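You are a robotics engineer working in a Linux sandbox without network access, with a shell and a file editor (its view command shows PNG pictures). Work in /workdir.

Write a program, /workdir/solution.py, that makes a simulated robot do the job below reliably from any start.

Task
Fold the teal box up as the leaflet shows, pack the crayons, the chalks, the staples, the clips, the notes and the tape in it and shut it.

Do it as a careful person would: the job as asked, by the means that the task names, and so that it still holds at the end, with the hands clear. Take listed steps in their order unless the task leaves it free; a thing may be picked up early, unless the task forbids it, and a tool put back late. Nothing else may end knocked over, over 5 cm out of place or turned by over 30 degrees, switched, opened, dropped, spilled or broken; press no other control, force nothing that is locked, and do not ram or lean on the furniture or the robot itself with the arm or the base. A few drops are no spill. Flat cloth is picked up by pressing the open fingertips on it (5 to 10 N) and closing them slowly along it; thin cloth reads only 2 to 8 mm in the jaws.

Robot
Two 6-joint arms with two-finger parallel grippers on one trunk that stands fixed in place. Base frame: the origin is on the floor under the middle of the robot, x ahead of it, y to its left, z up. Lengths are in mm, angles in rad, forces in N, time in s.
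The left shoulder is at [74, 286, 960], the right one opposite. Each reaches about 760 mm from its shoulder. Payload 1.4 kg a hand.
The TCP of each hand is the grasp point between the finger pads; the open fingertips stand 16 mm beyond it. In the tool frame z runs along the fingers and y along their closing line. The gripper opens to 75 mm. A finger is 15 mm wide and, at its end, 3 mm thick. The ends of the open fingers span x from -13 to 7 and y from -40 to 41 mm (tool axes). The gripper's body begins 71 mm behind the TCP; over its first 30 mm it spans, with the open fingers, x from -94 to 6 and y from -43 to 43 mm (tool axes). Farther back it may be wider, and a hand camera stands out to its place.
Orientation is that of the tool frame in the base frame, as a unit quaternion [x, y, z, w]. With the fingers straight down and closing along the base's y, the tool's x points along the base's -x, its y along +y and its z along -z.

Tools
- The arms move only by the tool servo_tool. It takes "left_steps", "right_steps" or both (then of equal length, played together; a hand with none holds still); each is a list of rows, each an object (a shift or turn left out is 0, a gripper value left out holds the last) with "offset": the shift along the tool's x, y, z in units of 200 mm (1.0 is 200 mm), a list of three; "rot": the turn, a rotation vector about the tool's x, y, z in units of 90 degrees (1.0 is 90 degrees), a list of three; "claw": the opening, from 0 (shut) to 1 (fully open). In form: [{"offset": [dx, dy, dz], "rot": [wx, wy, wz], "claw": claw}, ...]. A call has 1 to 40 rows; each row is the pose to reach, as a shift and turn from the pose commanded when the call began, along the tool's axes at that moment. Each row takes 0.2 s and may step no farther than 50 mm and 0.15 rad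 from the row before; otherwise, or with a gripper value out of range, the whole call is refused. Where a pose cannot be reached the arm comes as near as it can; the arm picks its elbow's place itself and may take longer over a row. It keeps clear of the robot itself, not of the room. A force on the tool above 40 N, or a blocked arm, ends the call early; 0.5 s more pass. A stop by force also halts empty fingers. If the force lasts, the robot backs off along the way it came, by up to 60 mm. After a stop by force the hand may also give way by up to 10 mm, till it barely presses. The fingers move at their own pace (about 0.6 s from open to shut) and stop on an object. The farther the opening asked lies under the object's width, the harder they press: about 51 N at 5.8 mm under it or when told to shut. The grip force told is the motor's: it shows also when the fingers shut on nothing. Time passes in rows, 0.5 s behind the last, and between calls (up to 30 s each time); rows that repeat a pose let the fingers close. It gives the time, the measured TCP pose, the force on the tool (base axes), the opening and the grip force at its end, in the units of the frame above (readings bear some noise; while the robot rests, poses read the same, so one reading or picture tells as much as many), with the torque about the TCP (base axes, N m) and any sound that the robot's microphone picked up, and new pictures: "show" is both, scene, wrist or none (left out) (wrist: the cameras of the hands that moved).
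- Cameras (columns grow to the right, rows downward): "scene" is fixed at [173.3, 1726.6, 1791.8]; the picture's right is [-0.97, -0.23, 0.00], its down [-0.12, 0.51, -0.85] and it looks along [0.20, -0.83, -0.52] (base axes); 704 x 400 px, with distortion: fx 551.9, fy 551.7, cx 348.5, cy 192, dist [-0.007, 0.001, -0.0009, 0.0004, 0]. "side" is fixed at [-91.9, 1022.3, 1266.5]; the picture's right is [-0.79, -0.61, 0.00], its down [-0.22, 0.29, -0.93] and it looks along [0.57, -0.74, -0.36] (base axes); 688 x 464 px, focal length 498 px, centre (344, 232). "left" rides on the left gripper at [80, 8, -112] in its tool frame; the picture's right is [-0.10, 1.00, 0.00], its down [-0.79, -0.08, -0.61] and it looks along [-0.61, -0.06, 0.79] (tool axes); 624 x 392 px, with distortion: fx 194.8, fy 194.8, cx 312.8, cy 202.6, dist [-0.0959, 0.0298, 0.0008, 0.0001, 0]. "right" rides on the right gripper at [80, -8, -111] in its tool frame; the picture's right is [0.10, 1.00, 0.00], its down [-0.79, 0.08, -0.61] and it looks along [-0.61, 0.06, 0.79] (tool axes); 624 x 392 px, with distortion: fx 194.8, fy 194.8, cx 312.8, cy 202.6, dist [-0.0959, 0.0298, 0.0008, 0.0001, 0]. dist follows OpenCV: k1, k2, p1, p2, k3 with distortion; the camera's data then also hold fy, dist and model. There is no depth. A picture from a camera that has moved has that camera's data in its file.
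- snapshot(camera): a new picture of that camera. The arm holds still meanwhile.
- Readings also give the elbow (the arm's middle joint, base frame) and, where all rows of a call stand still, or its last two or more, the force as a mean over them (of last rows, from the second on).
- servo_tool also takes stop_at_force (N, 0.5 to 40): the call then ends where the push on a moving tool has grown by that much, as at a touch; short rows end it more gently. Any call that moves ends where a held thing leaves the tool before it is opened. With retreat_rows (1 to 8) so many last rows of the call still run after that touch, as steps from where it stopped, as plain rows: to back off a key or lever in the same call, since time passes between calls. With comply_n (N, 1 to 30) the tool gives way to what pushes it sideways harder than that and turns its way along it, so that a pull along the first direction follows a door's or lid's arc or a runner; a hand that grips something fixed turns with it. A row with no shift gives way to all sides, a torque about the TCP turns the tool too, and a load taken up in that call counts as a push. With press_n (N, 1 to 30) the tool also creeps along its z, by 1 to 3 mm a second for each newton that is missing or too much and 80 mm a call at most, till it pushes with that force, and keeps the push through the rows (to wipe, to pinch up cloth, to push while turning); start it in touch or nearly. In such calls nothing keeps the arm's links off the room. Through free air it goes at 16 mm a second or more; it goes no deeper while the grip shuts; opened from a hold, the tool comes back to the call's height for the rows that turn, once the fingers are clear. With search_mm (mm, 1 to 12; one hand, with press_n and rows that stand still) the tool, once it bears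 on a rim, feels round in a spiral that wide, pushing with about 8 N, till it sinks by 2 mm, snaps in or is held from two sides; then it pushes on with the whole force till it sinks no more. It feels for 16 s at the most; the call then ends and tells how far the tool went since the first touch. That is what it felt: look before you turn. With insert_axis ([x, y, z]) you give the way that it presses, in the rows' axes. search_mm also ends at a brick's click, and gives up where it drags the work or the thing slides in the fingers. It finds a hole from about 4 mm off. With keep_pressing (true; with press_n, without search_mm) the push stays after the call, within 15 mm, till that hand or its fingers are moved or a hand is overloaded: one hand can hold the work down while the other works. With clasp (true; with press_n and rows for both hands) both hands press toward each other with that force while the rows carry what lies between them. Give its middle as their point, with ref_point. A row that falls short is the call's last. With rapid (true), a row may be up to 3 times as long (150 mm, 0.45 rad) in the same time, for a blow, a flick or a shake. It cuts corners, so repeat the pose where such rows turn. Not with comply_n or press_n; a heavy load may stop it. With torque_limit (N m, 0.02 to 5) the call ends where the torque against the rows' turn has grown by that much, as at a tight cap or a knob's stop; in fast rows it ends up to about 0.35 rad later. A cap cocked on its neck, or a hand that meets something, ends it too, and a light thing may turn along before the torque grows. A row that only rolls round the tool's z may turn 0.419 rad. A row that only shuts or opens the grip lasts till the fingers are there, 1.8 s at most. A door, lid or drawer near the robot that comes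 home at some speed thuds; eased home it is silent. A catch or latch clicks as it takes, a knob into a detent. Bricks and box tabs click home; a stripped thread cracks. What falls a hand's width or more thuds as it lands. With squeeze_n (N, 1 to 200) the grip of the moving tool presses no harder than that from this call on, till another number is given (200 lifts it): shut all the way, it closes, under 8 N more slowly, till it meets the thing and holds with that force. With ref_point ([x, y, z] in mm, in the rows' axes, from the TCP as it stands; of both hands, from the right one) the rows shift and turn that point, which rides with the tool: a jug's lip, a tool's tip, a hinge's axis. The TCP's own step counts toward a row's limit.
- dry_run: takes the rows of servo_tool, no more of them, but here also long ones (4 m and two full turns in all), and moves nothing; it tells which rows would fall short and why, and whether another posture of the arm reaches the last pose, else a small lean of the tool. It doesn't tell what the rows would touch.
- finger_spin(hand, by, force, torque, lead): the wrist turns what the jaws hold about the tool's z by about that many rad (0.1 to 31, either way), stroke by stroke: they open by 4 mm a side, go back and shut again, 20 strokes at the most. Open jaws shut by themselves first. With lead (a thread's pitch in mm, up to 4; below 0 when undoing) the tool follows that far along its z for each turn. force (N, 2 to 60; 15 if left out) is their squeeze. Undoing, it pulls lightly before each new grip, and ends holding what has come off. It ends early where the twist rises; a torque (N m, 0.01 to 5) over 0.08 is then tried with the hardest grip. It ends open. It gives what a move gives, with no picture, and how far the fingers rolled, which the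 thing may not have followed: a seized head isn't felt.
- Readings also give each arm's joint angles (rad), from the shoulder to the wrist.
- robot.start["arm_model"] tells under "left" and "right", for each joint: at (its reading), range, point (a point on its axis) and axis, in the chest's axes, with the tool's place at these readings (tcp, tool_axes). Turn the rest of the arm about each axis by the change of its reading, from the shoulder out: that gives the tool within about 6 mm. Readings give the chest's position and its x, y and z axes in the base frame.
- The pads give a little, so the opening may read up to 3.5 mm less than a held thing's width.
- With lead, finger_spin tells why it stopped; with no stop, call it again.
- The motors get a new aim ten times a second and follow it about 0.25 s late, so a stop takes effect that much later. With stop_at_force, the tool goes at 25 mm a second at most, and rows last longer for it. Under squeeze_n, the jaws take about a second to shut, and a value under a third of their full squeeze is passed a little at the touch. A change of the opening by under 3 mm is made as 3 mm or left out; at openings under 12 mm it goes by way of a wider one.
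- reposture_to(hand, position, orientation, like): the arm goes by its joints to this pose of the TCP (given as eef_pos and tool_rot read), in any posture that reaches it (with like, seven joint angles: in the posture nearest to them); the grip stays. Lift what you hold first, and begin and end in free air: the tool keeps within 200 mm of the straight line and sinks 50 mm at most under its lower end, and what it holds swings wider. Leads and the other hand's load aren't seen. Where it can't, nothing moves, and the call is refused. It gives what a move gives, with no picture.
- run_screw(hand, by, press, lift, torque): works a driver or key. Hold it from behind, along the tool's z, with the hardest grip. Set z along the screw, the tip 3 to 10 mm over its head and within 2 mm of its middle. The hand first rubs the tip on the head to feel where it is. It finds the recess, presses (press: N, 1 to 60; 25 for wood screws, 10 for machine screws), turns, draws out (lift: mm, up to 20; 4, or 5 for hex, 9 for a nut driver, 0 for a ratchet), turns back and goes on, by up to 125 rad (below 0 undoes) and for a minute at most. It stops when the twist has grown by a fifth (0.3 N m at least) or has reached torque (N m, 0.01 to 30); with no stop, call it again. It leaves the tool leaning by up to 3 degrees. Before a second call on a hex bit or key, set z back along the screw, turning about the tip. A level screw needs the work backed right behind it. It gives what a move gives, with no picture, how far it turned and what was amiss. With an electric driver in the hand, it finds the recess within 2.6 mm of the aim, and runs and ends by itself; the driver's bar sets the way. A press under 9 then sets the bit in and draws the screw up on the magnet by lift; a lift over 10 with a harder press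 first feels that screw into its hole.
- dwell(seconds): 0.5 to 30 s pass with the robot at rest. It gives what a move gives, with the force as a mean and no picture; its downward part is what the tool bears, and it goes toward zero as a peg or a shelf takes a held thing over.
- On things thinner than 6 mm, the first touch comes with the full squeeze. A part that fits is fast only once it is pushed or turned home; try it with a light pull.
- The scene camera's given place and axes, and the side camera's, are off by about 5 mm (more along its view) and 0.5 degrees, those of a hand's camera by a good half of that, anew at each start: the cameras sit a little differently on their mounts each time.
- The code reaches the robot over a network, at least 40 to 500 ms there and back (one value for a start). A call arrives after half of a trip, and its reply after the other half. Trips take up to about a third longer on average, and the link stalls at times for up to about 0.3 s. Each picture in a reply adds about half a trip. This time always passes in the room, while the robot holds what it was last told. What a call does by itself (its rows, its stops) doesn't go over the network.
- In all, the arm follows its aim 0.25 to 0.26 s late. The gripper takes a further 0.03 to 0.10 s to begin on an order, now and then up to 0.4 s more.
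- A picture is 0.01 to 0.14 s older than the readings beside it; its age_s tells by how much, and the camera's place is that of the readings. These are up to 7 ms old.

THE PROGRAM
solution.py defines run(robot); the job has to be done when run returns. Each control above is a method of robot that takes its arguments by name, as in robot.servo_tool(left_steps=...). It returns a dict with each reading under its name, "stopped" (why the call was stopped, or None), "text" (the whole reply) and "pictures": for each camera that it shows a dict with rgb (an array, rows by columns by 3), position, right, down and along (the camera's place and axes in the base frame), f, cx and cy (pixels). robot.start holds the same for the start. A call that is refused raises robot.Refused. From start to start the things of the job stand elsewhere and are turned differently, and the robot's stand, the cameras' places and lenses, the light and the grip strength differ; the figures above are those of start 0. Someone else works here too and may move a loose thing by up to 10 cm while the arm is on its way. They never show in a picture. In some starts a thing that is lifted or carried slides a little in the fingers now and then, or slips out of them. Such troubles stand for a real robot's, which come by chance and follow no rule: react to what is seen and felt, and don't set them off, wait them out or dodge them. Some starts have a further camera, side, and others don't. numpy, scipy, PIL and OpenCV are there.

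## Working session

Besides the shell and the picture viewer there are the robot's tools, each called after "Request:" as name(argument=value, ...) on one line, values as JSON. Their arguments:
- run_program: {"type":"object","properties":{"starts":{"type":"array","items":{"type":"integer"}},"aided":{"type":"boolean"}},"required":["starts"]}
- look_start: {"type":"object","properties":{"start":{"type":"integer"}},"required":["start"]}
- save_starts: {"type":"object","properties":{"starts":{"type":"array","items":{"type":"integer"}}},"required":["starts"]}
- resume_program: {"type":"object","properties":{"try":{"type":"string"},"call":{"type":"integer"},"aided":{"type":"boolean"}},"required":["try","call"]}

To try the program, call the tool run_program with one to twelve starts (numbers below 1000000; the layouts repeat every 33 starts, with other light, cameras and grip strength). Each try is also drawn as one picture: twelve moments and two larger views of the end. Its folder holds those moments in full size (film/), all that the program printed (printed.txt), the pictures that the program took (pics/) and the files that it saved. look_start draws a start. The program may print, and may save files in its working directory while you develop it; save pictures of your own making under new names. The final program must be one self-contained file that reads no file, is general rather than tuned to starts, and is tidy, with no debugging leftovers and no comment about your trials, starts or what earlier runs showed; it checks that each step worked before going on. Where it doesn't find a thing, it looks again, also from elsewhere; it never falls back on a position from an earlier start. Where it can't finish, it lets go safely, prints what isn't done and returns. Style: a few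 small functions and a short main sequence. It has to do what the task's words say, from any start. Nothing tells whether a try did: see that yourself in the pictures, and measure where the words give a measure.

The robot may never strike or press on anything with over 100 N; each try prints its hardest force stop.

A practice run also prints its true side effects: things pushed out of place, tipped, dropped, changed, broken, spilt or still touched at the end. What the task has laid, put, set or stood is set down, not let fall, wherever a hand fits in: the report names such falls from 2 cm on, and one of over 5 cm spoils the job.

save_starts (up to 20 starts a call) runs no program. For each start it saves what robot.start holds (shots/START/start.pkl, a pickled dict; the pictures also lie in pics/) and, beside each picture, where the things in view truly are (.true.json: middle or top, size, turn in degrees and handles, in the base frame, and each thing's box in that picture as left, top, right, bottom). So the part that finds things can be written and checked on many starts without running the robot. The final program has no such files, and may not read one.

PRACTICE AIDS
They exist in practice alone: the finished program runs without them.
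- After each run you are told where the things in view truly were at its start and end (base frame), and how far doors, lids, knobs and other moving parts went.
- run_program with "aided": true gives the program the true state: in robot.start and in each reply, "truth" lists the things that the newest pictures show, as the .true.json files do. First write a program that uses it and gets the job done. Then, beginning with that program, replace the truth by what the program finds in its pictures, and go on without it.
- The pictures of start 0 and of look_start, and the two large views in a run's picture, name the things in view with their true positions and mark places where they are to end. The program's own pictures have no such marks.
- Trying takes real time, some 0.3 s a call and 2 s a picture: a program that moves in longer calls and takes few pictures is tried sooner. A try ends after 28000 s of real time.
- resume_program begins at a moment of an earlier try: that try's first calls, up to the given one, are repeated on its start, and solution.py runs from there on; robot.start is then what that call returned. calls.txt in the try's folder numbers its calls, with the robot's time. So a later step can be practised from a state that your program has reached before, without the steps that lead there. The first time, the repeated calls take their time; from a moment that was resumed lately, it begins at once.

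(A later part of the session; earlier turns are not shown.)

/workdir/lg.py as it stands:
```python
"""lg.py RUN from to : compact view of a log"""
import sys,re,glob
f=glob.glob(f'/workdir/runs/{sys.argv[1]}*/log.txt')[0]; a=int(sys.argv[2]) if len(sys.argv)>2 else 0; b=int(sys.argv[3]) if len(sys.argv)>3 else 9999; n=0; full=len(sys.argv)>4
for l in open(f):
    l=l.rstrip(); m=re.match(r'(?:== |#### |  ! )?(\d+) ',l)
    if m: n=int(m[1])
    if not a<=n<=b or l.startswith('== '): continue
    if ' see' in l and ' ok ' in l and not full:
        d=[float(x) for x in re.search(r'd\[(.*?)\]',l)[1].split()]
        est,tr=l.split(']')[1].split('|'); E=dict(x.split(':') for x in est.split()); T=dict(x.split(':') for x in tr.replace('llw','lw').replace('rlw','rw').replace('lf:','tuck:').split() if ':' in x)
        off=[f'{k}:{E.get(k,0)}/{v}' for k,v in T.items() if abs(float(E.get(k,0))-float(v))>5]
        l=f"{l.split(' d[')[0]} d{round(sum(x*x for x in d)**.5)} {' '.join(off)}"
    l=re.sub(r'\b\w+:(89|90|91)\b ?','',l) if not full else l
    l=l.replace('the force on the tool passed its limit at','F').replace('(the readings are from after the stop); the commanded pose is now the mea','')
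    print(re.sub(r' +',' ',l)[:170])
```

```bash
cd /workdir; for s in 0 1 4 8 9; do echo "--- $s"; grep -E "^####|^  !|Given|Error" runs/085_start$s/log.txt | sed -e 's/the force on the tool passed its limit at/F/; s/(the readings.*//; s/; the commanded.*//; s/#### //' | tr '\n' ';' | cut -c1-1800; echo; done
```

```text
--- 0
0 get_bearings;46 fold_sides;46 crease left side;72 crease left side;  ! 91 ['the left forearm leant on something, up to 14 N', 'stopped in row 12 (left hand): F 40 N ;91 recover;  ! 92 ['left hand out of reach, approached as far as the arm can: row 1 (row 1: joint 4 at its end (1 is at the shoulder); short by 6.0 mm and 0.087 rad)'];  ! 93 ['left hand out of reach, approached as far as the arm can: row 1 (row 1: joint 4 at its end (1 is at the shoulder); short by 19.0 mm and 0.035 rad)'];122 crease right side;  ! 130 ['stopped in row 8 (left hand): F 40 N ;130 recover;  ! 171 ['the left wrist leant on something, up to 26 N', 'stopped in row 17 (left hand): the held thing left the tool;171 recover;  ! 172 ['the left wrist leant on something, up to 8 N'];  ! 173 ['the left wrist leant on something, up to 10 N'];  ! 192 ['stopped in row 6 (left hand): the held thing left the tool;192 recover;226 fold_front;226 fold_ear left front ear;263 fold_ear right front ear;288 raise_wall front wall;321 lock_wall;321 roll_flap;  ! 346 ['stopped in row 5 (left hand): F 43 N ;346 recover;352 lock_wall;352 roll_flap;Given up, as the box was lost from sight. Not done: locking the front wall; folding the back and the flaps of the lid; packing; shutting the lid.;374 recover;

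--- 1
0 get_bearings;46 fold_sides;46 crease right side;  ! 67 ['stopped in row 19 (left hand): F 40 N ;67 recover;  ! 83 ['stopped in row 6 (left hand): F 40 N ;83 recover;101 crease right side;117 crease left side;  ! 152 ['the left forearm leant on something, up to 29 N', 'stopped in row 17 (left hand): F 51 N ;152 recover;  ! 153 ['left hand out of reach, approached as far as the arm can: row 1 (row 1: joint 4 at its end (1 is at the shoulder); short by 1.0 mm and 0.07 rad)', 'the left forearm leant on something, up to 5 N'];  ! 154 ['left hand out of reach, approached as far as the arm can: row 1 (row 1: joint 4 at its end (1 is at the shoulder); short by 23.0 mm and 0.052 rad)'];161 fold_front;161 fold_ear left front ear;  ! 168 ['stopped in row 16 (right hand): the arm was blocked (hand on something outside);168 recover;Given up, as the box was lost from sight. Not done: raising the front; locking the front wall; folding the back and the flaps of the lid; packing; shutting the lid.;194 recover;

--- 4
0 get_bearings;46 fold_sides;46 crease right side;72 crease right side;  ! 81 ["left hand out of reach, approached as far as the arm can: row 4 (row 4: the arm would meet the robot's body; short by 9.0 mm and 0.105 rad)"];81 recover;83 recover;

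--- 8
0 get_bearings;46 fold_sides;46 crease right side;  ! 55 ["left hand out of reach, approached as far as the arm can: row 2 (row 2: the arm would meet the robot's body; short by 13.0 mm and 0.105 rad)"];55 recover;  ! 68 ["left hand out of reach, approached as far as the arm can: row 16 (row 16: the arm would meet the robot's body; short by 11.0 mm and 0.087 rad)"];68 recover;  ! 81 ["left hand out of reach, approached as far as the arm can: row 17 (row 17: the arm would meet the robot's body; short by 11.0 mm and 0.07 rad)"];81 recover;  ! 97 ["left hand out of reach, approached as far as the arm can: row 18 (row 18: the arm would meet the robot's body; short by 5.0 mm and 0.087 rad)"];97 recover;103 crease left side;132 crease left side;  ! 141 ['the left forearm leant on something, up to 5 N'];  ! 144 ['stopped in row 5 (left hand): F 45 N ;144 recover;  ! 146 ['left hand out of reach, approached as far as the arm can: row 6 (row 6: joint 6 at its end (1 is at the shoulder); short by 24.0 mm and 0.07 rad)'];156 crease right side;  ! 177 ['the left wrist leant on something, up to 45 N', 'hardest press of base, trunk or arm so far: 44 N', 'stopped in row 8 (left hand): the arm was blocked (hand on something outside);177 recover;  ! 178 ['hardest press of base, trunk or arm so far: 44 N'];  ! 179 ['hardest press of base, trunk or arm so far: 44 N'];  ! 184 ['hardest press of base, trunk or arm so far: 44 N'];  ! 187 ['hardest press of base, trunk or arm so far: 44 N'];  ! 190 ['hardest press of base, trunk or arm so far: 44 N'];  ! 191 ['hardest press of base, trunk or arm so far: 44 N'];  ! 192 ['hardest press of base, trunk or arm so far: 44 N'];  ! 193 ['hardest press of base, trunk or arm so far: 44 N'];  ! 195 ['hardest press of base, trunk or arm so far: 44 N'];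  !

--- 9
0 get_bearings;72 fold_sides;72 crease left side;98 crease left side;  ! 117 ['stopped in row 13 (left hand): F 48 N ;117 recover;  ! 141 ['stopped in row 10 (left hand): the held thing left the tool;141 recover;156 crease right side;182 fold_front;182 fold_ear left front ear;215 recover;245 recover;275 recover;305 recover;335 recover;Given up, as the left front ear would not fold. Not done: raising the front; locking the front wall; folding the back and the flaps of the lid; packing; shutting the lid.;350 recover;
```

```bash
cd /workdir; python3 lg.py 085_start0 46 | grep -v "ok .* d[0-9] *$" | cut -c1-150
```

```text
#### 46 fold_sides
#### 46 crease left side
 left choose 30
 left choose way -1 30
56 pry l [-119.3 15.9 25.5] F [-4.8 -3.1 24.3] o 40.6 ls:54 box 462,126,741 -69 t0
 left choose 30
 left choose way -1 30
68 fold 24 117 50 32 l [-87.2 18.2 18.4] F [-3.2 -2.3 24.3] o 26.4 ls:123 box 464,126,741 -69 t0
#### 72 crease left side
 left arrange 30 -> [ 481. 150. -105.] [0.]
 left choose 0
 left choose way -1 0
90 fold 36 132 50 28 l [-75. -16. 12.8] F [-1.4 -3.8 22.2] o 23.8 ls:136 lfe:-3 lbe:-3 box 471,168,741 -102 t0
 ! 91 ['the left forearm leant on something, up to 14 N', 'stopped in row 12 (left hand): F 40 N (the readings are from after the stop); the commanded
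#### 91 recover
 ! 92 ['left hand out of reach, approached as far as the arm can: row 1 (row 1: joint 4 at its end (1 is at the shoulder); short by 6.0 mm and 0.087 r
 ! 93 ['left hand out of reach, approached as far as the arm can: row 1 (row 1: joint 4 at its end (1 is at the shoulder); short by 19.0 mm and 0.035 
97 seel BAD 0.93/0.01 d[ 5.3 -2.6 0.7] ls:74 lfe:-60 lbe:-2 | ls:79 lbe:-3 lfe:-3 box 472,161,741 -101 t0
100 seel BAD 0.93/0.01 d[-7.8 -1.8 -2.2] ls:78 lfe:-3 | ls:79 lbe:-3 lfe:-3 box 472,161,741 -101 t0
103 seel BAD 0.80/0.03 d[-1.8 -2.8 0.9] ls:76 | ls:79 lfe:-3 lbe:-3 box 472,161,741 -101 t0
 left choose 0
 left choose way -1 0
114 fold 45 132 46 33 l [-67.7 -16.3 14.4] F [-0.7 -3.2 22.8] o 28.1 ls:139 lfe:-10 lbe:-10 box 472,162,741 -101 t0
117 flat l [-68.9 -16.8 10.2] F [ 0.3 -1.1 25.3] o 9.6 ls:161 lfe:-70 lbe:-70 box 472,162,741 -101 t0
#### 122 crease right side
 left choose 2
 left choose way 1 0
 ! 130 ['stopped in row 8 (left hand): F 40 N ']
#### 130 recover
 left choose 2
 left choose way 1 0
146 pry l [118.9 -17.4 16.3] F [ 2.7 -1.2 18.4] o 40.3 rs:59 box 474,160,741 -101 t0
 left choose 3
 left choose way 1 0
158 fold 27 117 50 34 l [ 89.9 -15.6 11.2] F [ 2.3 -3.3 20.2] o 28.4 rs:120 ls:92 box 476,160,741 -101 t0
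 left choose 2
 left choose way 1 0
170 fold 35 132 50 28 l [ 76.2 -14.9 10.1] F [ 0.4 -1.3 20.8] o 23.2 rs:138 rfe:-8 rbe:-8 ls:92 box 479,166,741 -102 t0
 ! 171 ['the left wrist leant on something, up to 26 N', 'stopped in row 17 (left hand): the held thing left the tool; the commanded pose is now the m
#### 171 recover
 ! 172 ['the left wrist leant on something, up to 8 N']
 ! 173 ['the left wrist leant on something, up to 10 N']
177 seel BAD 0.00/0.08 d[-0. 0. 0.] rfe:-52 rbe:-48 ls:92 lfe:-36 lbe:-37 | rs:81 rbe:-3 rfe:-3 ls:82 box 449,172,742 -95 t0
180 seel BAD 0.88/0.01 d[-20.7 11.8 -0.8] rs:74 rfe:-11 ls:85 lfe:-36 lbe:-37 | rs:81 rbe:-3 rfe:-3 box 449,172,742 -95 t0
183 seel ok 0.92/0.01 d6 ls:92/82
 left choose 0
 left choose way 1 0
186 seel ok 0.86/0.01 d2 /82
191 fold 47 132 44 34 l [ 68.7 -15.9 12.3] F [-0.1 -1.2 25.4] o 30.4 rs:138 rfe:-9 rbe:-9 ls:82 box 449,171,741 -95 t0
 ! 192 ['stopped in row 6 (left hand): the held thing left the tool; the commanded pose is now the measured one']
#### 192 recover
198 seel BAD 0.79/0.01 d[-4.3 8.6 0.8] rs:93 rfe:-2 rbe:4 lfe:-36 lbe:-37 | rs:83 rfe:-5 rbe:-5 ls:82 box 450,183,741 -97 t0
 left choose 0
 left choose way 1 0
209 fold 46 132 45 34 l [ 74.3 -15.4 12.2] F [ 1.4 -1.8 22.6] o 28.4 rs:135 rfe:-6 rbe:-6 ls:82 box 451,183,741 -97 t0
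212 flat l [ 75.1 -14.9 9.7] F [ 0.8 -0.4 24.2] o 10.4 rs:156 rfe:-54 rbe:-54 ls:82 box 451,183,741 -97 t0
217 seel BAD 0.92/0.01 d[ 1.3 2.9 -0. ] rs:94 rfe:-33 rbe:-36 ls:82 lfe:-36 lbe:-37 | rs:92 rfe:-33 rbe:-33 ls:82 box 452,187,741 -97 t0
220 seel BAD 0.96/0.02 d[-0.8 0.5 1.4] rs:94 rfe:-33 rbe:-38 ls:82 lfe:-36 lbe:-37 | rs:92 rfe:-33 rbe:-33 ls:82 box 452,187,741 -97 t0
223 seel BAD 0.96/0.01 d[-1.2 1.1 -0.4] rs:93 rfe:-33 rbe:-48 ls:82 lfe:-36 lbe:-37 | rs:92 rfe:-33 rbe:-33 ls:82 box 452,187,741 -97 t0
#### 226 fold_front
#### 226 fold_ear left front ear
 left choose 5
 right choose hold [ 55.1 -10. 3.1] [-0.4 0.2 -0.9] hands 47 walls 12 room 0.49
235 ear [ 0.3 0.1 -1. ] [ 0.3 -0.9 0. ] l [-77. -79.7 20.2] F [-3.9 -7.8 2.4] o 0.0 lfe:36 rs:92 rfe:-33 ls:93 rbe:-33 box 468,169,741 -104 t0
240 seel BAD 0.92/0.02 d[27.6 -6.9 -0.2] rs:93 rfe:-33 rbe:-33 ls:83 lfe:12 lbe:-37 | lfe:5 ls:93 rfe:-33 lbe:-36 rs:92 box 468,171,742 -104 t0
243 seel BAD 0.92/0.02 d[-0.8 -0.8 -0. ] rs:93 rfe:-33 rbe:-33 ls:83 lfe:20 lbe:-37 | lfe:5 ls:93 lbe:-36 rs:92 box 468,171,742 -104 t0
 left choose 5
 right choose hold [ 55.1 -10. 3.1] [-0.4 0.2 -0.9] hands 49 walls 12 room 0.57
255 ear [ 0.3 0.1 -1. ] [ 0.7 -0.7 0.2] l [-69.3 -70.6 24.2] F [-1.6 -6.7 3.9] o 0.0 lfe:60 rs:92 rfe:-33 ls:92 rbe:-33 box 479,158,741 -111 t0
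260 seel BAD 0.96/0.01 d[23.1 -4.5 0.4] rs:93 rfe:-34 rbe:-33 lfe:20 lbe:-34 | lfe:23 rfe:-33 rs:92 lbe:-36 box 479,158,741 -111 t0
263 seel ok 0.90/0.02 d1 lfe:101/23
#### 263 fold_ear right front ear
 left arrange 20 -> [ 456. 45. -105.] [2.]
266 seel ok 0.87/0.02 d3 lfe:101/23
273 seel ok 0.84/0.02 d3 lfe:101/23
 right choose 2
 left choose hold [-55. 34.9 3.1] [ 0. 0.2 -1. ] hands 51 walls 12 room 0.73
283 ear [-0.3 0.1 -1. ] [0.3 0.9 0. ] r [ 77. -43.6 20.9] F [ 1.5 -2.5 1. ] o 0.0 rfe:148 lbe:-36 lfe:23 box 449,62,741 -103 t0
288 seer ok 0.89/0.03 d3 lfe:101/23
#### 288 raise_wall front wall
 right choose 6
291 seer BAD 0.60/0.06 d[0. 0. 0.] rs:88 rfe:79 rbe:-34 lfe:101 lbe:-35 | rs:88 rfe:78 rbe:-33 box 449,62,741 -103 t0
294 seer ok 0.91/0.02 d3 lfe:101/23
299 tip r [109.2 -67.1 61.3] F [ 1.8 -2.4 14.3] o 2.0 rs:88 rfe:86 rbe:-33 fw:59 bw:-1 box 400,74,805 -103 t59
303 seer BAD 0.70/0.04 d[-0. 0. 0.] fw:13 rs:87 rfe:78 rbe:-32 ls:86 lfe:101 lbe:-34 | rs:88 rfe:78 rbe:-34 fw:19 box 453,72,742 -102 t0
306 seer ok 0.87/0.02 d7 lfe:102/49 /76
 right choose 3
309 seer BAD 0.19/0.12 d[0. 0. 0.] fw:19 rs:88 rfe:77 rbe:-33 ls:92 lfe:102 lbe:-36 | rs:88 rfe:78 rbe:-34 fw:19 box 453,72,742 -102 t0
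312 seer ok 0.85/0.02 d8 ls:86/76 lfe:102/49
317 tip r [110.6 -68.9 58.1] F [ 0.9 -2.3 13.6] o 2.0 rs:88 rfe:88 rbe:-33 fw:69 bw:-1 rlw:1 box 398,85,810 -102 t69
321 seer ok 0.69/0.03 d6 fw:23/31
#### 321 lock_wall
#### 321 roll_flap
 left arrange 30 -> [381. 290. 165.] [7. 0.]
325 seel ok 0.75/0.02 d4 ls:82/71 lfe:101/58 lbe:-34/-28
332 seel ok 0.81/0.02 d6 lfe:101/54 lbe:-34/-28
 left choose 7
335 seel ok 0.85/0.02 d6 lfe:101/54
 right choose hold [ 0. 55.1 3.1] [-0.2 -0.6 -0.8] hands 53 walls 12 room 0.32
341 roll l [ 27.4 -76.8 70.1] F [-0.9 -7.3 1.7] o 54.5 iw:12 wt:24 fw:94 rfe:127 lbe:-23 lfe:110 box 359,303,742 170 t0
343 roll l [ 26.3 -67.3 55.3] F [ 1. -4.8 6.3] o 54.8 wt:61 iw:13 fw:94 rfe:120 lfe:115 rs:81 lbe:-28 box 359,302,741 171 t0
345 roll l [ 26.5 -68. 55.1] F [ 4.2 -3.4 24.5] o 54.8 wt:63 iw:17 fw:93 rfe:119 rs:82 lfe:117 lbe:-28 box 359,302,741 171 t0
 ! 346 ['stopped in row 5 (left hand): F 43 N ']
#### 346 recover
#### 352 lock_wall
#### 352 roll_flap
 left choose 7
356 seel BAD 0.00/0.86 d[0. 0. 0.] fw:20 rs:86 rfe:77 rbe:-35 ls:80 lfe:101 lbe:-34 | iw:8 wt:34 fw:52 rfe:82 lfe:82 rs:83 ls:84 box 352,244,742 174 t
359 seel BAD 0.70/0.15 d[0. 0. 0.] fw:20 rs:86 rfe:77 rbe:-35 ls:82 lfe:101 lbe:-31 | iw:8 wt:34 fw:52 lfe:82 rfe:82 ls:84 rs:83 box 352,244,742 174 t
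362 seel BAD 0.25/0.11 d[0. 0. 0.] fw:21 rs:86 rfe:77 rbe:-35 ls:80 lfe:101 lbe:-34 | iw:8 wt:34 fw:52 lfe:82 rfe:82 ls:84 rs:83 box 352,244,742 174 t
365 seel BAD 0.21/0.09 d[0. 0. 0.] fw:20 rs:86 rfe:77 rbe:-35 ls:80 lfe:101 lbe:-33 | iw:8 wt:34 fw:52 lfe:82 rfe:82 ls:84 rs:83 box 352,244,742 174 t
368 seel BAD 0.72/0.14 d[0. 0. 0.] fw:20 rs:86 rfe:77 rbe:-35 ls:82 lfe:101 lbe:-31 | iw:8 wt:34 fw:52 lfe:82 rfe:82 ls:84 rs:83 box 352,244,742 174 t
371 seel BAD 0.70/0.17 d[0. 0. 0.] fw:20 rs:84 rfe:78 rbe:-33 ls:82 lfe:100 lbe:-34 | iw:8 wt:34 fw:52 lfe:82 rfe:82 ls:84 rs:83 box 352,244,742 174 t
374 seel BAD 0.59/0.19 d[0. 0. 0.] fw:20 rs:87 rfe:80 rbe:-35 ls:83 lfe:100 lbe:-31 | iw:8 wt:34 fw:52 lfe:82 rfe:82 ls:84 rs:83 box 352,244,742 174 t
Given up, as the box was lost from sight. Not done: locking the front wall; folding the back and the flaps of the lid; packing; shutting the lid.
#### 374 recover
```

```bash
cd /workdir; python3 lg.py 085_start1 46 | grep -v "ok .* d[0-9] *$" | cut -c1-130 | grep -v "choose [0-9]"; echo; python3 lg.py 085_start4 60 | cut -c1-130; echo; python3 lg.py 085_start9 0 250| grep -v "ok .* d[0-9] *$" | cut -c1-130| grep -v "choose [0-9]"
```

```text
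#### 46 fold_sides
#### 46 crease right side
 left choose way 1 0
56 pry l [118.2 -19.3 18.4] F [ 4.6 -1.8 17. ] o 40.7 rs:52 box 432,254,741 -61 t0
 left choose way 1 0
 ! 67 ['stopped in row 19 (left hand): F 40 N (the readings are from after the stop); the commanded pose is now the me']
#### 67 recover
73 seel ok 0.83/0.01 d26 rs:0/46
 left choose way 1 0
76 seel BAD 0.51/0.01 d[0. 0. 0.] | rs:46 box 424,280,742 -63 t0
79 seel ok 0.75/0.02 d2 rs:0/46
 ! 83 ['stopped in row 6 (left hand): F 40 N ']
#### 83 recover
 left choose way 1 0
97 fold 36 117 27 31 l [ 78.2 -17.4 7. ] F [ 1.7 -0.8 22.9] o 28.4 rs:132 box 425,277,741 -63 t0
#### 101 crease right side
 left choose way 1 0
109 fold 40 132 50 31 l [ 72.9 -16.1 12.1] F [-0.1 -1.2 26.4] o 26.6 rs:137 rfe:-6 rbe:-6 box 426,278,741 -63 t0
112 flat l [ 69.9 -14.2 8.5] F [-0.5 -1.2 21.8] o 6.4 rs:162 rfe:-77 rbe:-78 box 426,279,741 -63 t0
#### 117 crease left side
 left choose way -1 0
127 pry l [-105.9 -14.4 5.2] F [-3. -4.1 18.8] o 0.0 ls:19 rs:94 box 427,279,742 -63 t0
 left choose way -1 0
139 fold 25 117 50 33 l [-91. -16.2 16.6] F [-1.2 -1.4 22.3] o 27.4 ls:122 rs:94 box 426,280,741 -63 t0
 left choose way -1 0
151 fold 36 132 50 28 l [-77.2 -14.1 14. ] F [-3.3 -2.2 23.9] o 23.8 ls:135 lfe:-1 lbe:-1 rs:94 box 427,279,741 -63 t0
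 ! 152 ['the left forearm leant on something, up to 29 N', 'stopped in row 17 (left hand): F 51 N (the readings are from after the
#### 152 recover
 ! 153 ['left hand out of reach, approached as far as the arm can: row 1 (row 1: joint 4 at its end (1 is at the shoulder); short 
 ! 154 ['left hand out of reach, approached as far as the arm can: row 1 (row 1: joint 4 at its end (1 is at the shoulder); short 
158 seel BAD 0.91/0.01 d[ 13.8 -21.4 -3.7] rs:94 rfe:-40 rbe:-41 ls:27 lfe:-60 lbe:11 | ls:82 lfe:-8 lbe:-9 rs:82 box 443,251,742 
161 seel ok 0.73/0.02 d16 ls:108/82 lbe:0/-9
#### 161 fold_front
#### 161 fold_ear left front ear
164 seel ok 0.82/0.03 d7 ls:107/82 lbe:0/-9
 right choose hold [ 55.1 -10. 3. ] [-0.2 0.6 -0.8] hands 37 walls 5 room 0.35
 ! 168 ['stopped in row 16 (right hand): the arm was blocked (hand on something outside); the commanded pose is now the measured o
#### 168 recover
176 seer BAD 0.76/0.05 d[0.3 3.8 5.2] rs:81 rfe:-36 rbe:-39 ls:107 lfe:-10 | rs:82 lfe:-8 rfe:-35 rbe:-40 ls:82 box 444,253,741 -5
179 seer BAD 0.67/0.06 d[-0. 0. 0.] rs:83 rfe:-36 rbe:-42 ls:103 | lfe:-8 ls:82 lbe:-9 rfe:-35 rs:82 box 444,253,741 -59 t0
182 seer BAD 0.86/0.04 d[ 1.5 -1.4 -1.7] rs:84 rfe:-34 rbe:-41 ls:107 lfe:-24 | lfe:-8 ls:82 lbe:-9 rfe:-35 rs:82 box 444,253,741 
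185 seer BAD 0.58/0.03 d[-0. -0. 0.] rs:84 rfe:-36 rbe:-41 ls:103 | lfe:-8 ls:82 lbe:-9 rs:82 rfe:-35 box 444,253,741 -59 t0
188 seer BAD 0.78/0.02 d[-8.3 30.4 -0.6] rs:84 rfe:-36 rbe:-41 ls:104 lfe:-40 | lfe:-8 ls:82 lbe:-9 rfe:-35 box 444,253,741 -59 t0
191 seer BAD 0.82/0.01 d[ 5.1 -22.3 5.8] rs:81 rfe:-36 rbe:-41 ls:107 lfe:-24 | lfe:-8 ls:82 lbe:-9 rfe:-35 box 444,253,741 -59 t0
194 seer BAD 0.37/0.12 d[0. 0. 0.] rs:84 rfe:-36 rbe:-41 ls:107 | lfe:-8 ls:82 lbe:-9 rfe:-35 box 444,253,741 -59 t0
Given up, as the box was lost from sight. Not done: raising the front; locking the front wall; folding the back and the flaps of t
#### 194 recover

60 seel ok 0.76/0.00 d6 
 left choose 0
 left choose way -1 0
63 seel ok 0.74/0.00 d1 
68 fold 25 117 50 33 l [ 87.2 -13.2 11.7] F [-1.6 -0.3 23.1] o 28.1 rs:121 box 337,159,741 14 t0
72 seel ok 0.83/0.00 d6 
#### 72 crease right side
 left choose 0
 left choose way -1 0
75 seel ok 0.82/0.00 d2 
80 fold 35 132 50 28 l [ 76. -15. 11.9] F [-3.4 1.2 24.9] o 23.6 rs:138 rfe:-7 rbe:-7 box 332,158,741 13 t0
 ! 81 ["left hand out of reach, approached as far as the arm can: row 4 (row 4: the arm would meet the robot's body; short by 9.0 
#### 81 recover
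#### 83 recover
Traceback (most recent call last):
 File "/workdir/sol.py", line 1116, in work_on
 step()
 ~~~~^^
 File "/workdir/sol.py", line 1240, in step
 fold_over(job, arm, way, 132 if wanted > 75 else 126, 0 if wanted < 75 else 3 if 'side' in name else 14)
 ~~~~~~~~~^^^^^^^^^^^^^^^^^^^^^^^^^^^^^^^^^^^^^^^^^^^^^^^^^^^^^^^^^^^^^^^^^^^^^^^^^^^^^^^^^^^^^^^^^^^^^^^
 File "/workdir/sol.py", line 1225, in fold_over
 flatten(job, arm, way, inside, seconds)
 ~~~~~~~^^^^^^^^^^^^^^^^^^^^^^^^^^^^^^^^
 File "/workdir/sol.py", line 1206, in flatten
 job.move(arm, [aim(angle, force) for angle in (138, 144, 150, 156, 162, 168, 174, 174, 174)], step=8, squeeze_n=200)
 ~~~~~~~~^^^^^^^^^^^^^^^^^^^^^^^^^^^^^^^^^^^^^^^^^^^^^^^^^^^^^^^^^^^^^^^^^^^^^^^^^^^^^^^^^^^^^^^^^^^^^^^^^^^^^^^^^^^^
 File "/workdir/sol.py", line 684, in move
 self.play({arm: arm.line(aims, step)}, **options)
 ~~~~~~~~~^^^^^^^^^^^^^^^^^^^^^^^^^^^^^^^^^^^^^^^^
 File "/workdir/sol.py", line 675, in play
 raise Stopped
sol.Stopped

During handling of the above exception, another exception occurred:

Traceback (most recent call last):
 File "/workdir/sol.py", line 1706, in persist
 return step(job)
 File "/workdir/dbg.py", line 75, in g
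 n=job.robot.n; print(f'#### {n} {name}',*[x for x in a if isinstance(x,str)]); r=f(job,*a,**k)
 ~^^^^^^^^^^^^
 File "/workdir/sol.py", line 1678, in fold_sides
 crease(job, name, 85, tries=8)
 ~~~~~~^^^^^^^^^^^^^^^^^^^^^^^^
 File "/workdir/dbg.py", line 75, in g
 n=job.robot.n; print(f'#### {n} {name}',*[x for x in a if isinstance(x,str)]); r=f(job,*a,**k)
 ~^^^^^^^^^^^^
 File "/workdir/sol.py", line 1242, in crease
 return work_on(job, name, (0, 108), wanted, step, tries)
 File "/workdir/sol.py", line 1118, in work_on
 recover(job)
 ~~~~~~~^^^^^
 File "/workdir/dbg.py", line 75, in g
 n=job.robot.n; print(f'#### {n} {name}',*[x for x in a if isinstance(x,str)]); r=f(job,*a,**k)
 ~^^^^^^^^^^^^
 File "/workdir/sol.py", line 811, in recover
 job.anchor(arm)
 ~~~~~~~~~~^^^^^
 File "/workdir/sol.py", line 679, in anchor
 self.note(self.robot.reposture_to(
 ~~~~~~~~~~~~~~~~~~~~~~~^
 File "/workdir/dbg.py", line 17, in call
 r=getattr(s.rb,f)(**k); s.n+=1; s.note(r)
Refused: it found no way there; nothing moved

During handling of the above exception, another exception occurred:

Traceback (most recent call last):
 File "/workdir/dbg.py", line 85, in full
 else: sol.run(Proxy(robot))
 ~~~~~~~^^^^^^^^^^^^^^
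 File "/workdir/sol.py", line 1719, in run
 persist(job, steps[title])
 ~~~~~~~^^^^^^^^^^^^^^^^^^^
 File "/workdir/sol.py", line 1708, in persist
 recover(job)
 ~~~~~~~^^^^^
 File "/workdir/dbg.py", line 75, in g
 n=job.robot.n; print(f'#### {n} {name}',*[x for x in a if isinstance(x,str)]); r=f(job,*a,**k)
 ~^^^^^^^^^^^^
 File "/workdir/sol.py", line 811, in recover
 job.anchor(arm)
 ~~~~~~~~~~^^^^^
 File "/workdir/sol.py", line 679, in anchor
 self.note(self.robot.reposture_to(
 ~~~~~~~~~~~~~~~~~~~~~~~^
 File "/workdir/dbg.py", line 17, in call
 r=getattr(s.rb,f)(**k); s.n+=1; s.note(r)
Refused: it found no way there; nothing moved

#### 0 get_bearings
6 seel ok 0.91/0.01 d11 
16 seer ok 0.84/0.03 d21 
19 seer ok 0.94/0.00 d29 
25 seer ok 0.88/0.01 d10 
 locate crayons 1.3 [ 712. -150. 7.] [1.3 2.4 2.4 5.6]
 locate chalks 3.8 [ 595. -177. 11.] [3.8 4. 4.3 4.3]
 locate staples 2.4 [698. -65. 4.] [2.4 3.2 3.7 4.3]
 locate clips 0.9 [590. -86. 7.] [0.9 1. 1.7 1.7 2.4]
 locate notes 0.9 [679. 23. 103.] [0.9 2.2 2.3 2.5]
 locate tape 0.9 [572. 2. 56.] [0.9 1. 1.1 1.6 1.8]
#### 72 fold_sides
#### 72 crease left side
 left choose way 1 20
82 pry l [-117.8 12.4 21.1] F [-5.4 0.9 21.5] o 40.2 ls:52 box 514,314,741 43 t0
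 left choose way 1 20
94 fold 27 117 50 34 l [-86.6 12.9 13.4] F [-10.4 7.4 26.9] o 28.2 ls:122 box 514,314,741 43 t0
#### 98 crease left side
 left arrange 28 -> [465. 325. 75.] [0.]
 left choose way 1 0
116 fold 36 132 50 28 l [-76.8 16.3 9.7] F [-2. 0.5 22.5] o 23.0 ls:137 lbe:-5 lfe:-5 box 476,309,741 73 t0
 ! 117 ['stopped in row 13 (left hand): F 48 N (the readings are from after the stop); the commanded pose is now the me']
#### 117 recover
123 seel BAD 0.40/0.11 d[ 0. 0. -0.] lfe:-60 lbe:-48 | ls:83 lbe:-34 lfe:-34 box 480,314,742 70 t0
126 seel BAD 0.74/0.01 d[0.9 1.5 2.3] ls:107 lfe:8 lbe:-40 | ls:83 lbe:-34 lfe:-34 box 480,314,742 70 t0
129 seel BAD 0.96/0.01 d[-1.5 2.3 -2.7] ls:84 lfe:-40 lbe:-34 | ls:83 lbe:-34 lfe:-34 box 480,314,742 70 t0
 left choose way 1 0
140 fold 47 132 44 34 l [-65.9 16.1 9.9] F [-2.3 0.2 24.1] o 29.6 ls:140 lbe:-34 lfe:-34 box 480,313,741 70 t0
 ! 141 ['stopped in row 10 (left hand): the held thing left the tool; the commanded pose is now the measured one']
#### 141 recover
147 seel BAD 0.94/0.01 d[ 6.8 14.6 0.1] lfe:-48 lbe:-36 | ls:88 lbe:-37 lfe:-36 box 486,329,742 71 t0
150 seel BAD 0.87/0.02 d[2.2 1.1 0.1] ls:88 lfe:-36 lbe:-38 | ls:88 lbe:-37 lfe:-36 box 486,329,742 71 t0
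153 seel BAD 0.96/0.01 d[-1.3 -1.6 -0.8] lfe:-32 lbe:-37 | ls:88 lbe:-37 lfe:-36 box 486,329,742 71 t0
#### 156 crease right side
 left choose way -1 0
166 pry l [117.7 16.8 17.6] F [ 2.5 -0.8 16.7] o 40.6 rs:53 rbe:1 rlw:1 box 487,331,741 71 t0
 left choose way -1 0
178 fold 27 117 50 34 l [85.5 17.7 10.9] F [ 0. -0.8 20.8] o 29.0 rs:124 rlw:1 box 486,328,741 71 t0
182 seel ok 0.66/0.01 d25 rs:109/65
#### 182 fold_front
#### 182 fold_ear left front ear
 left arrange 1045 -> [440. 255. -45.] [35.]
185 seel BAD 0.58/0.10 d[0. 0. 0.] rs:109 lfe:-37 lbe:-38 | rs:65 ls:88 box 485,327,741 70 t0
188 seel BAD 0.29/0.20 d[0. 0. 0.] rs:108 ls:93 lfe:-40 lbe:-38 | rs:65 ls:88 lbe:-37 box 485,327,741 70 t0
191 seel BAD 0.60/0.08 d[0. 0. 0.] rs:109 lfe:-39 lbe:-37 | rs:65 ls:88 lbe:-37 box 485,327,741 70 t0
194 seel BAD 0.40/0.04 d[0. 0. 0.] rs:106 ls:93 lfe:-39 lbe:-38 | rs:65 ls:88 lbe:-37 box 485,327,741 70 t0
197 seel BAD 0.84/0.17 d[0. 0. 0.] rs:109 lfe:-39 lbe:-38 | rs:65 ls:88 lbe:-37 box 485,327,741 70 t0
200 seel ok 0.91/0.08 d33 rs:109/65
203 seel BAD 0.93/0.10 d[0. 0. 0.] rs:109 lfe:-37 lbe:-36 | rs:65 ls:88 box 485,327,741 70 t0
206 seel BAD 0.37/0.15 d[0. 0. 0.] rs:108 lfe:-39 lbe:-36 | ls:88 rs:65 lfe:-36 lbe:-37 box 485,327,741 70 t0
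209 seel BAD 0.80/0.08 d[0. 0. 0.] rs:109 lfe:-39 lbe:-36 | ls:88 rs:65 lfe:-36 lbe:-37 box 485,327,741 70 t0
212 seel ok 0.75/0.02 d5 rs:108/65
#### 215 recover
221 seel BAD 0.68/0.09 d[0. 0. 0.] rs:108 lfe:-37 lbe:-36 | rs:60 ls:88 box 486,327,742 70 t0
224 seel BAD 0.49/0.15 d[-0. 0. 0.] rs:107 ls:88 lbe:-36 | lfe:-36 ls:88 lbe:-37 box 486,327,742 70 t0
227 seel BAD 0.96/0.02 d[ 1.7 -3.4 0.5] rs:108 ls:88 lfe:-60 lbe:-36 | lfe:-36 ls:88 lbe:-37 box 486,327,742 70 t0
 left arrange 822 -> [440. 255. -45.] [35.]
233 seel BAD 0.92/0.10 d[ 0. 0. -0.] rs:108 ls:88 lfe:-37 lbe:-36 | rs:60 ls:88 box 486,327,742 70 t0
236 seel BAD 0.39/0.15 d[ 0. 0. -0.] rs:107 ls:86 lfe:-36 lbe:-36 | ls:88 rs:60 lfe:-36 box 486,327,742 70 t0
239 seel BAD 0.12/0.11 d[ 0. 0. -0.] rs:108 ls:86 lfe:-36 lbe:-36 | ls:88 rs:60 lfe:-36 box 486,327,742 70 t0
242 seel ok 0.73/0.02 d2 rs:107/60
#### 245 recover
```

```bash
cd /workdir; ls; wc -l src/*.py
```

```text
__pycache__
bench.py
cal1.pkl
cal1.py
cal2.py
cases.py
col.py
dbg.py
dv.py
ed.py
ex_ear.py
feas.py
kin.py
kin0.py
kp.py
lay.py
lay2.py
lg.py
mis.py
mk.py
mock.py
mockall.py
mont.py
outl.pkl
outl.py
pics
plan.py
runs
shots
sol.py
solution.py
src
src_083
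src_old
start0
t1.py
tmap.py
up.py
v
xl.py
   94 src/a_geom.py
   83 src/b_view.py
  203 src/c_box.py
   55 src/c_things.py
  255 src/d_arm.py
  158 src/e_look.py
   60 src/e_map.py
  205 src/f_plan.py
  113 src/g_fold.py
  180 src/h_tray.py
  114 src/i_pack.py
  111 src/j_lid.py
   72 src/k_main.py
    6 src/z_dev.py
 1709 total
```

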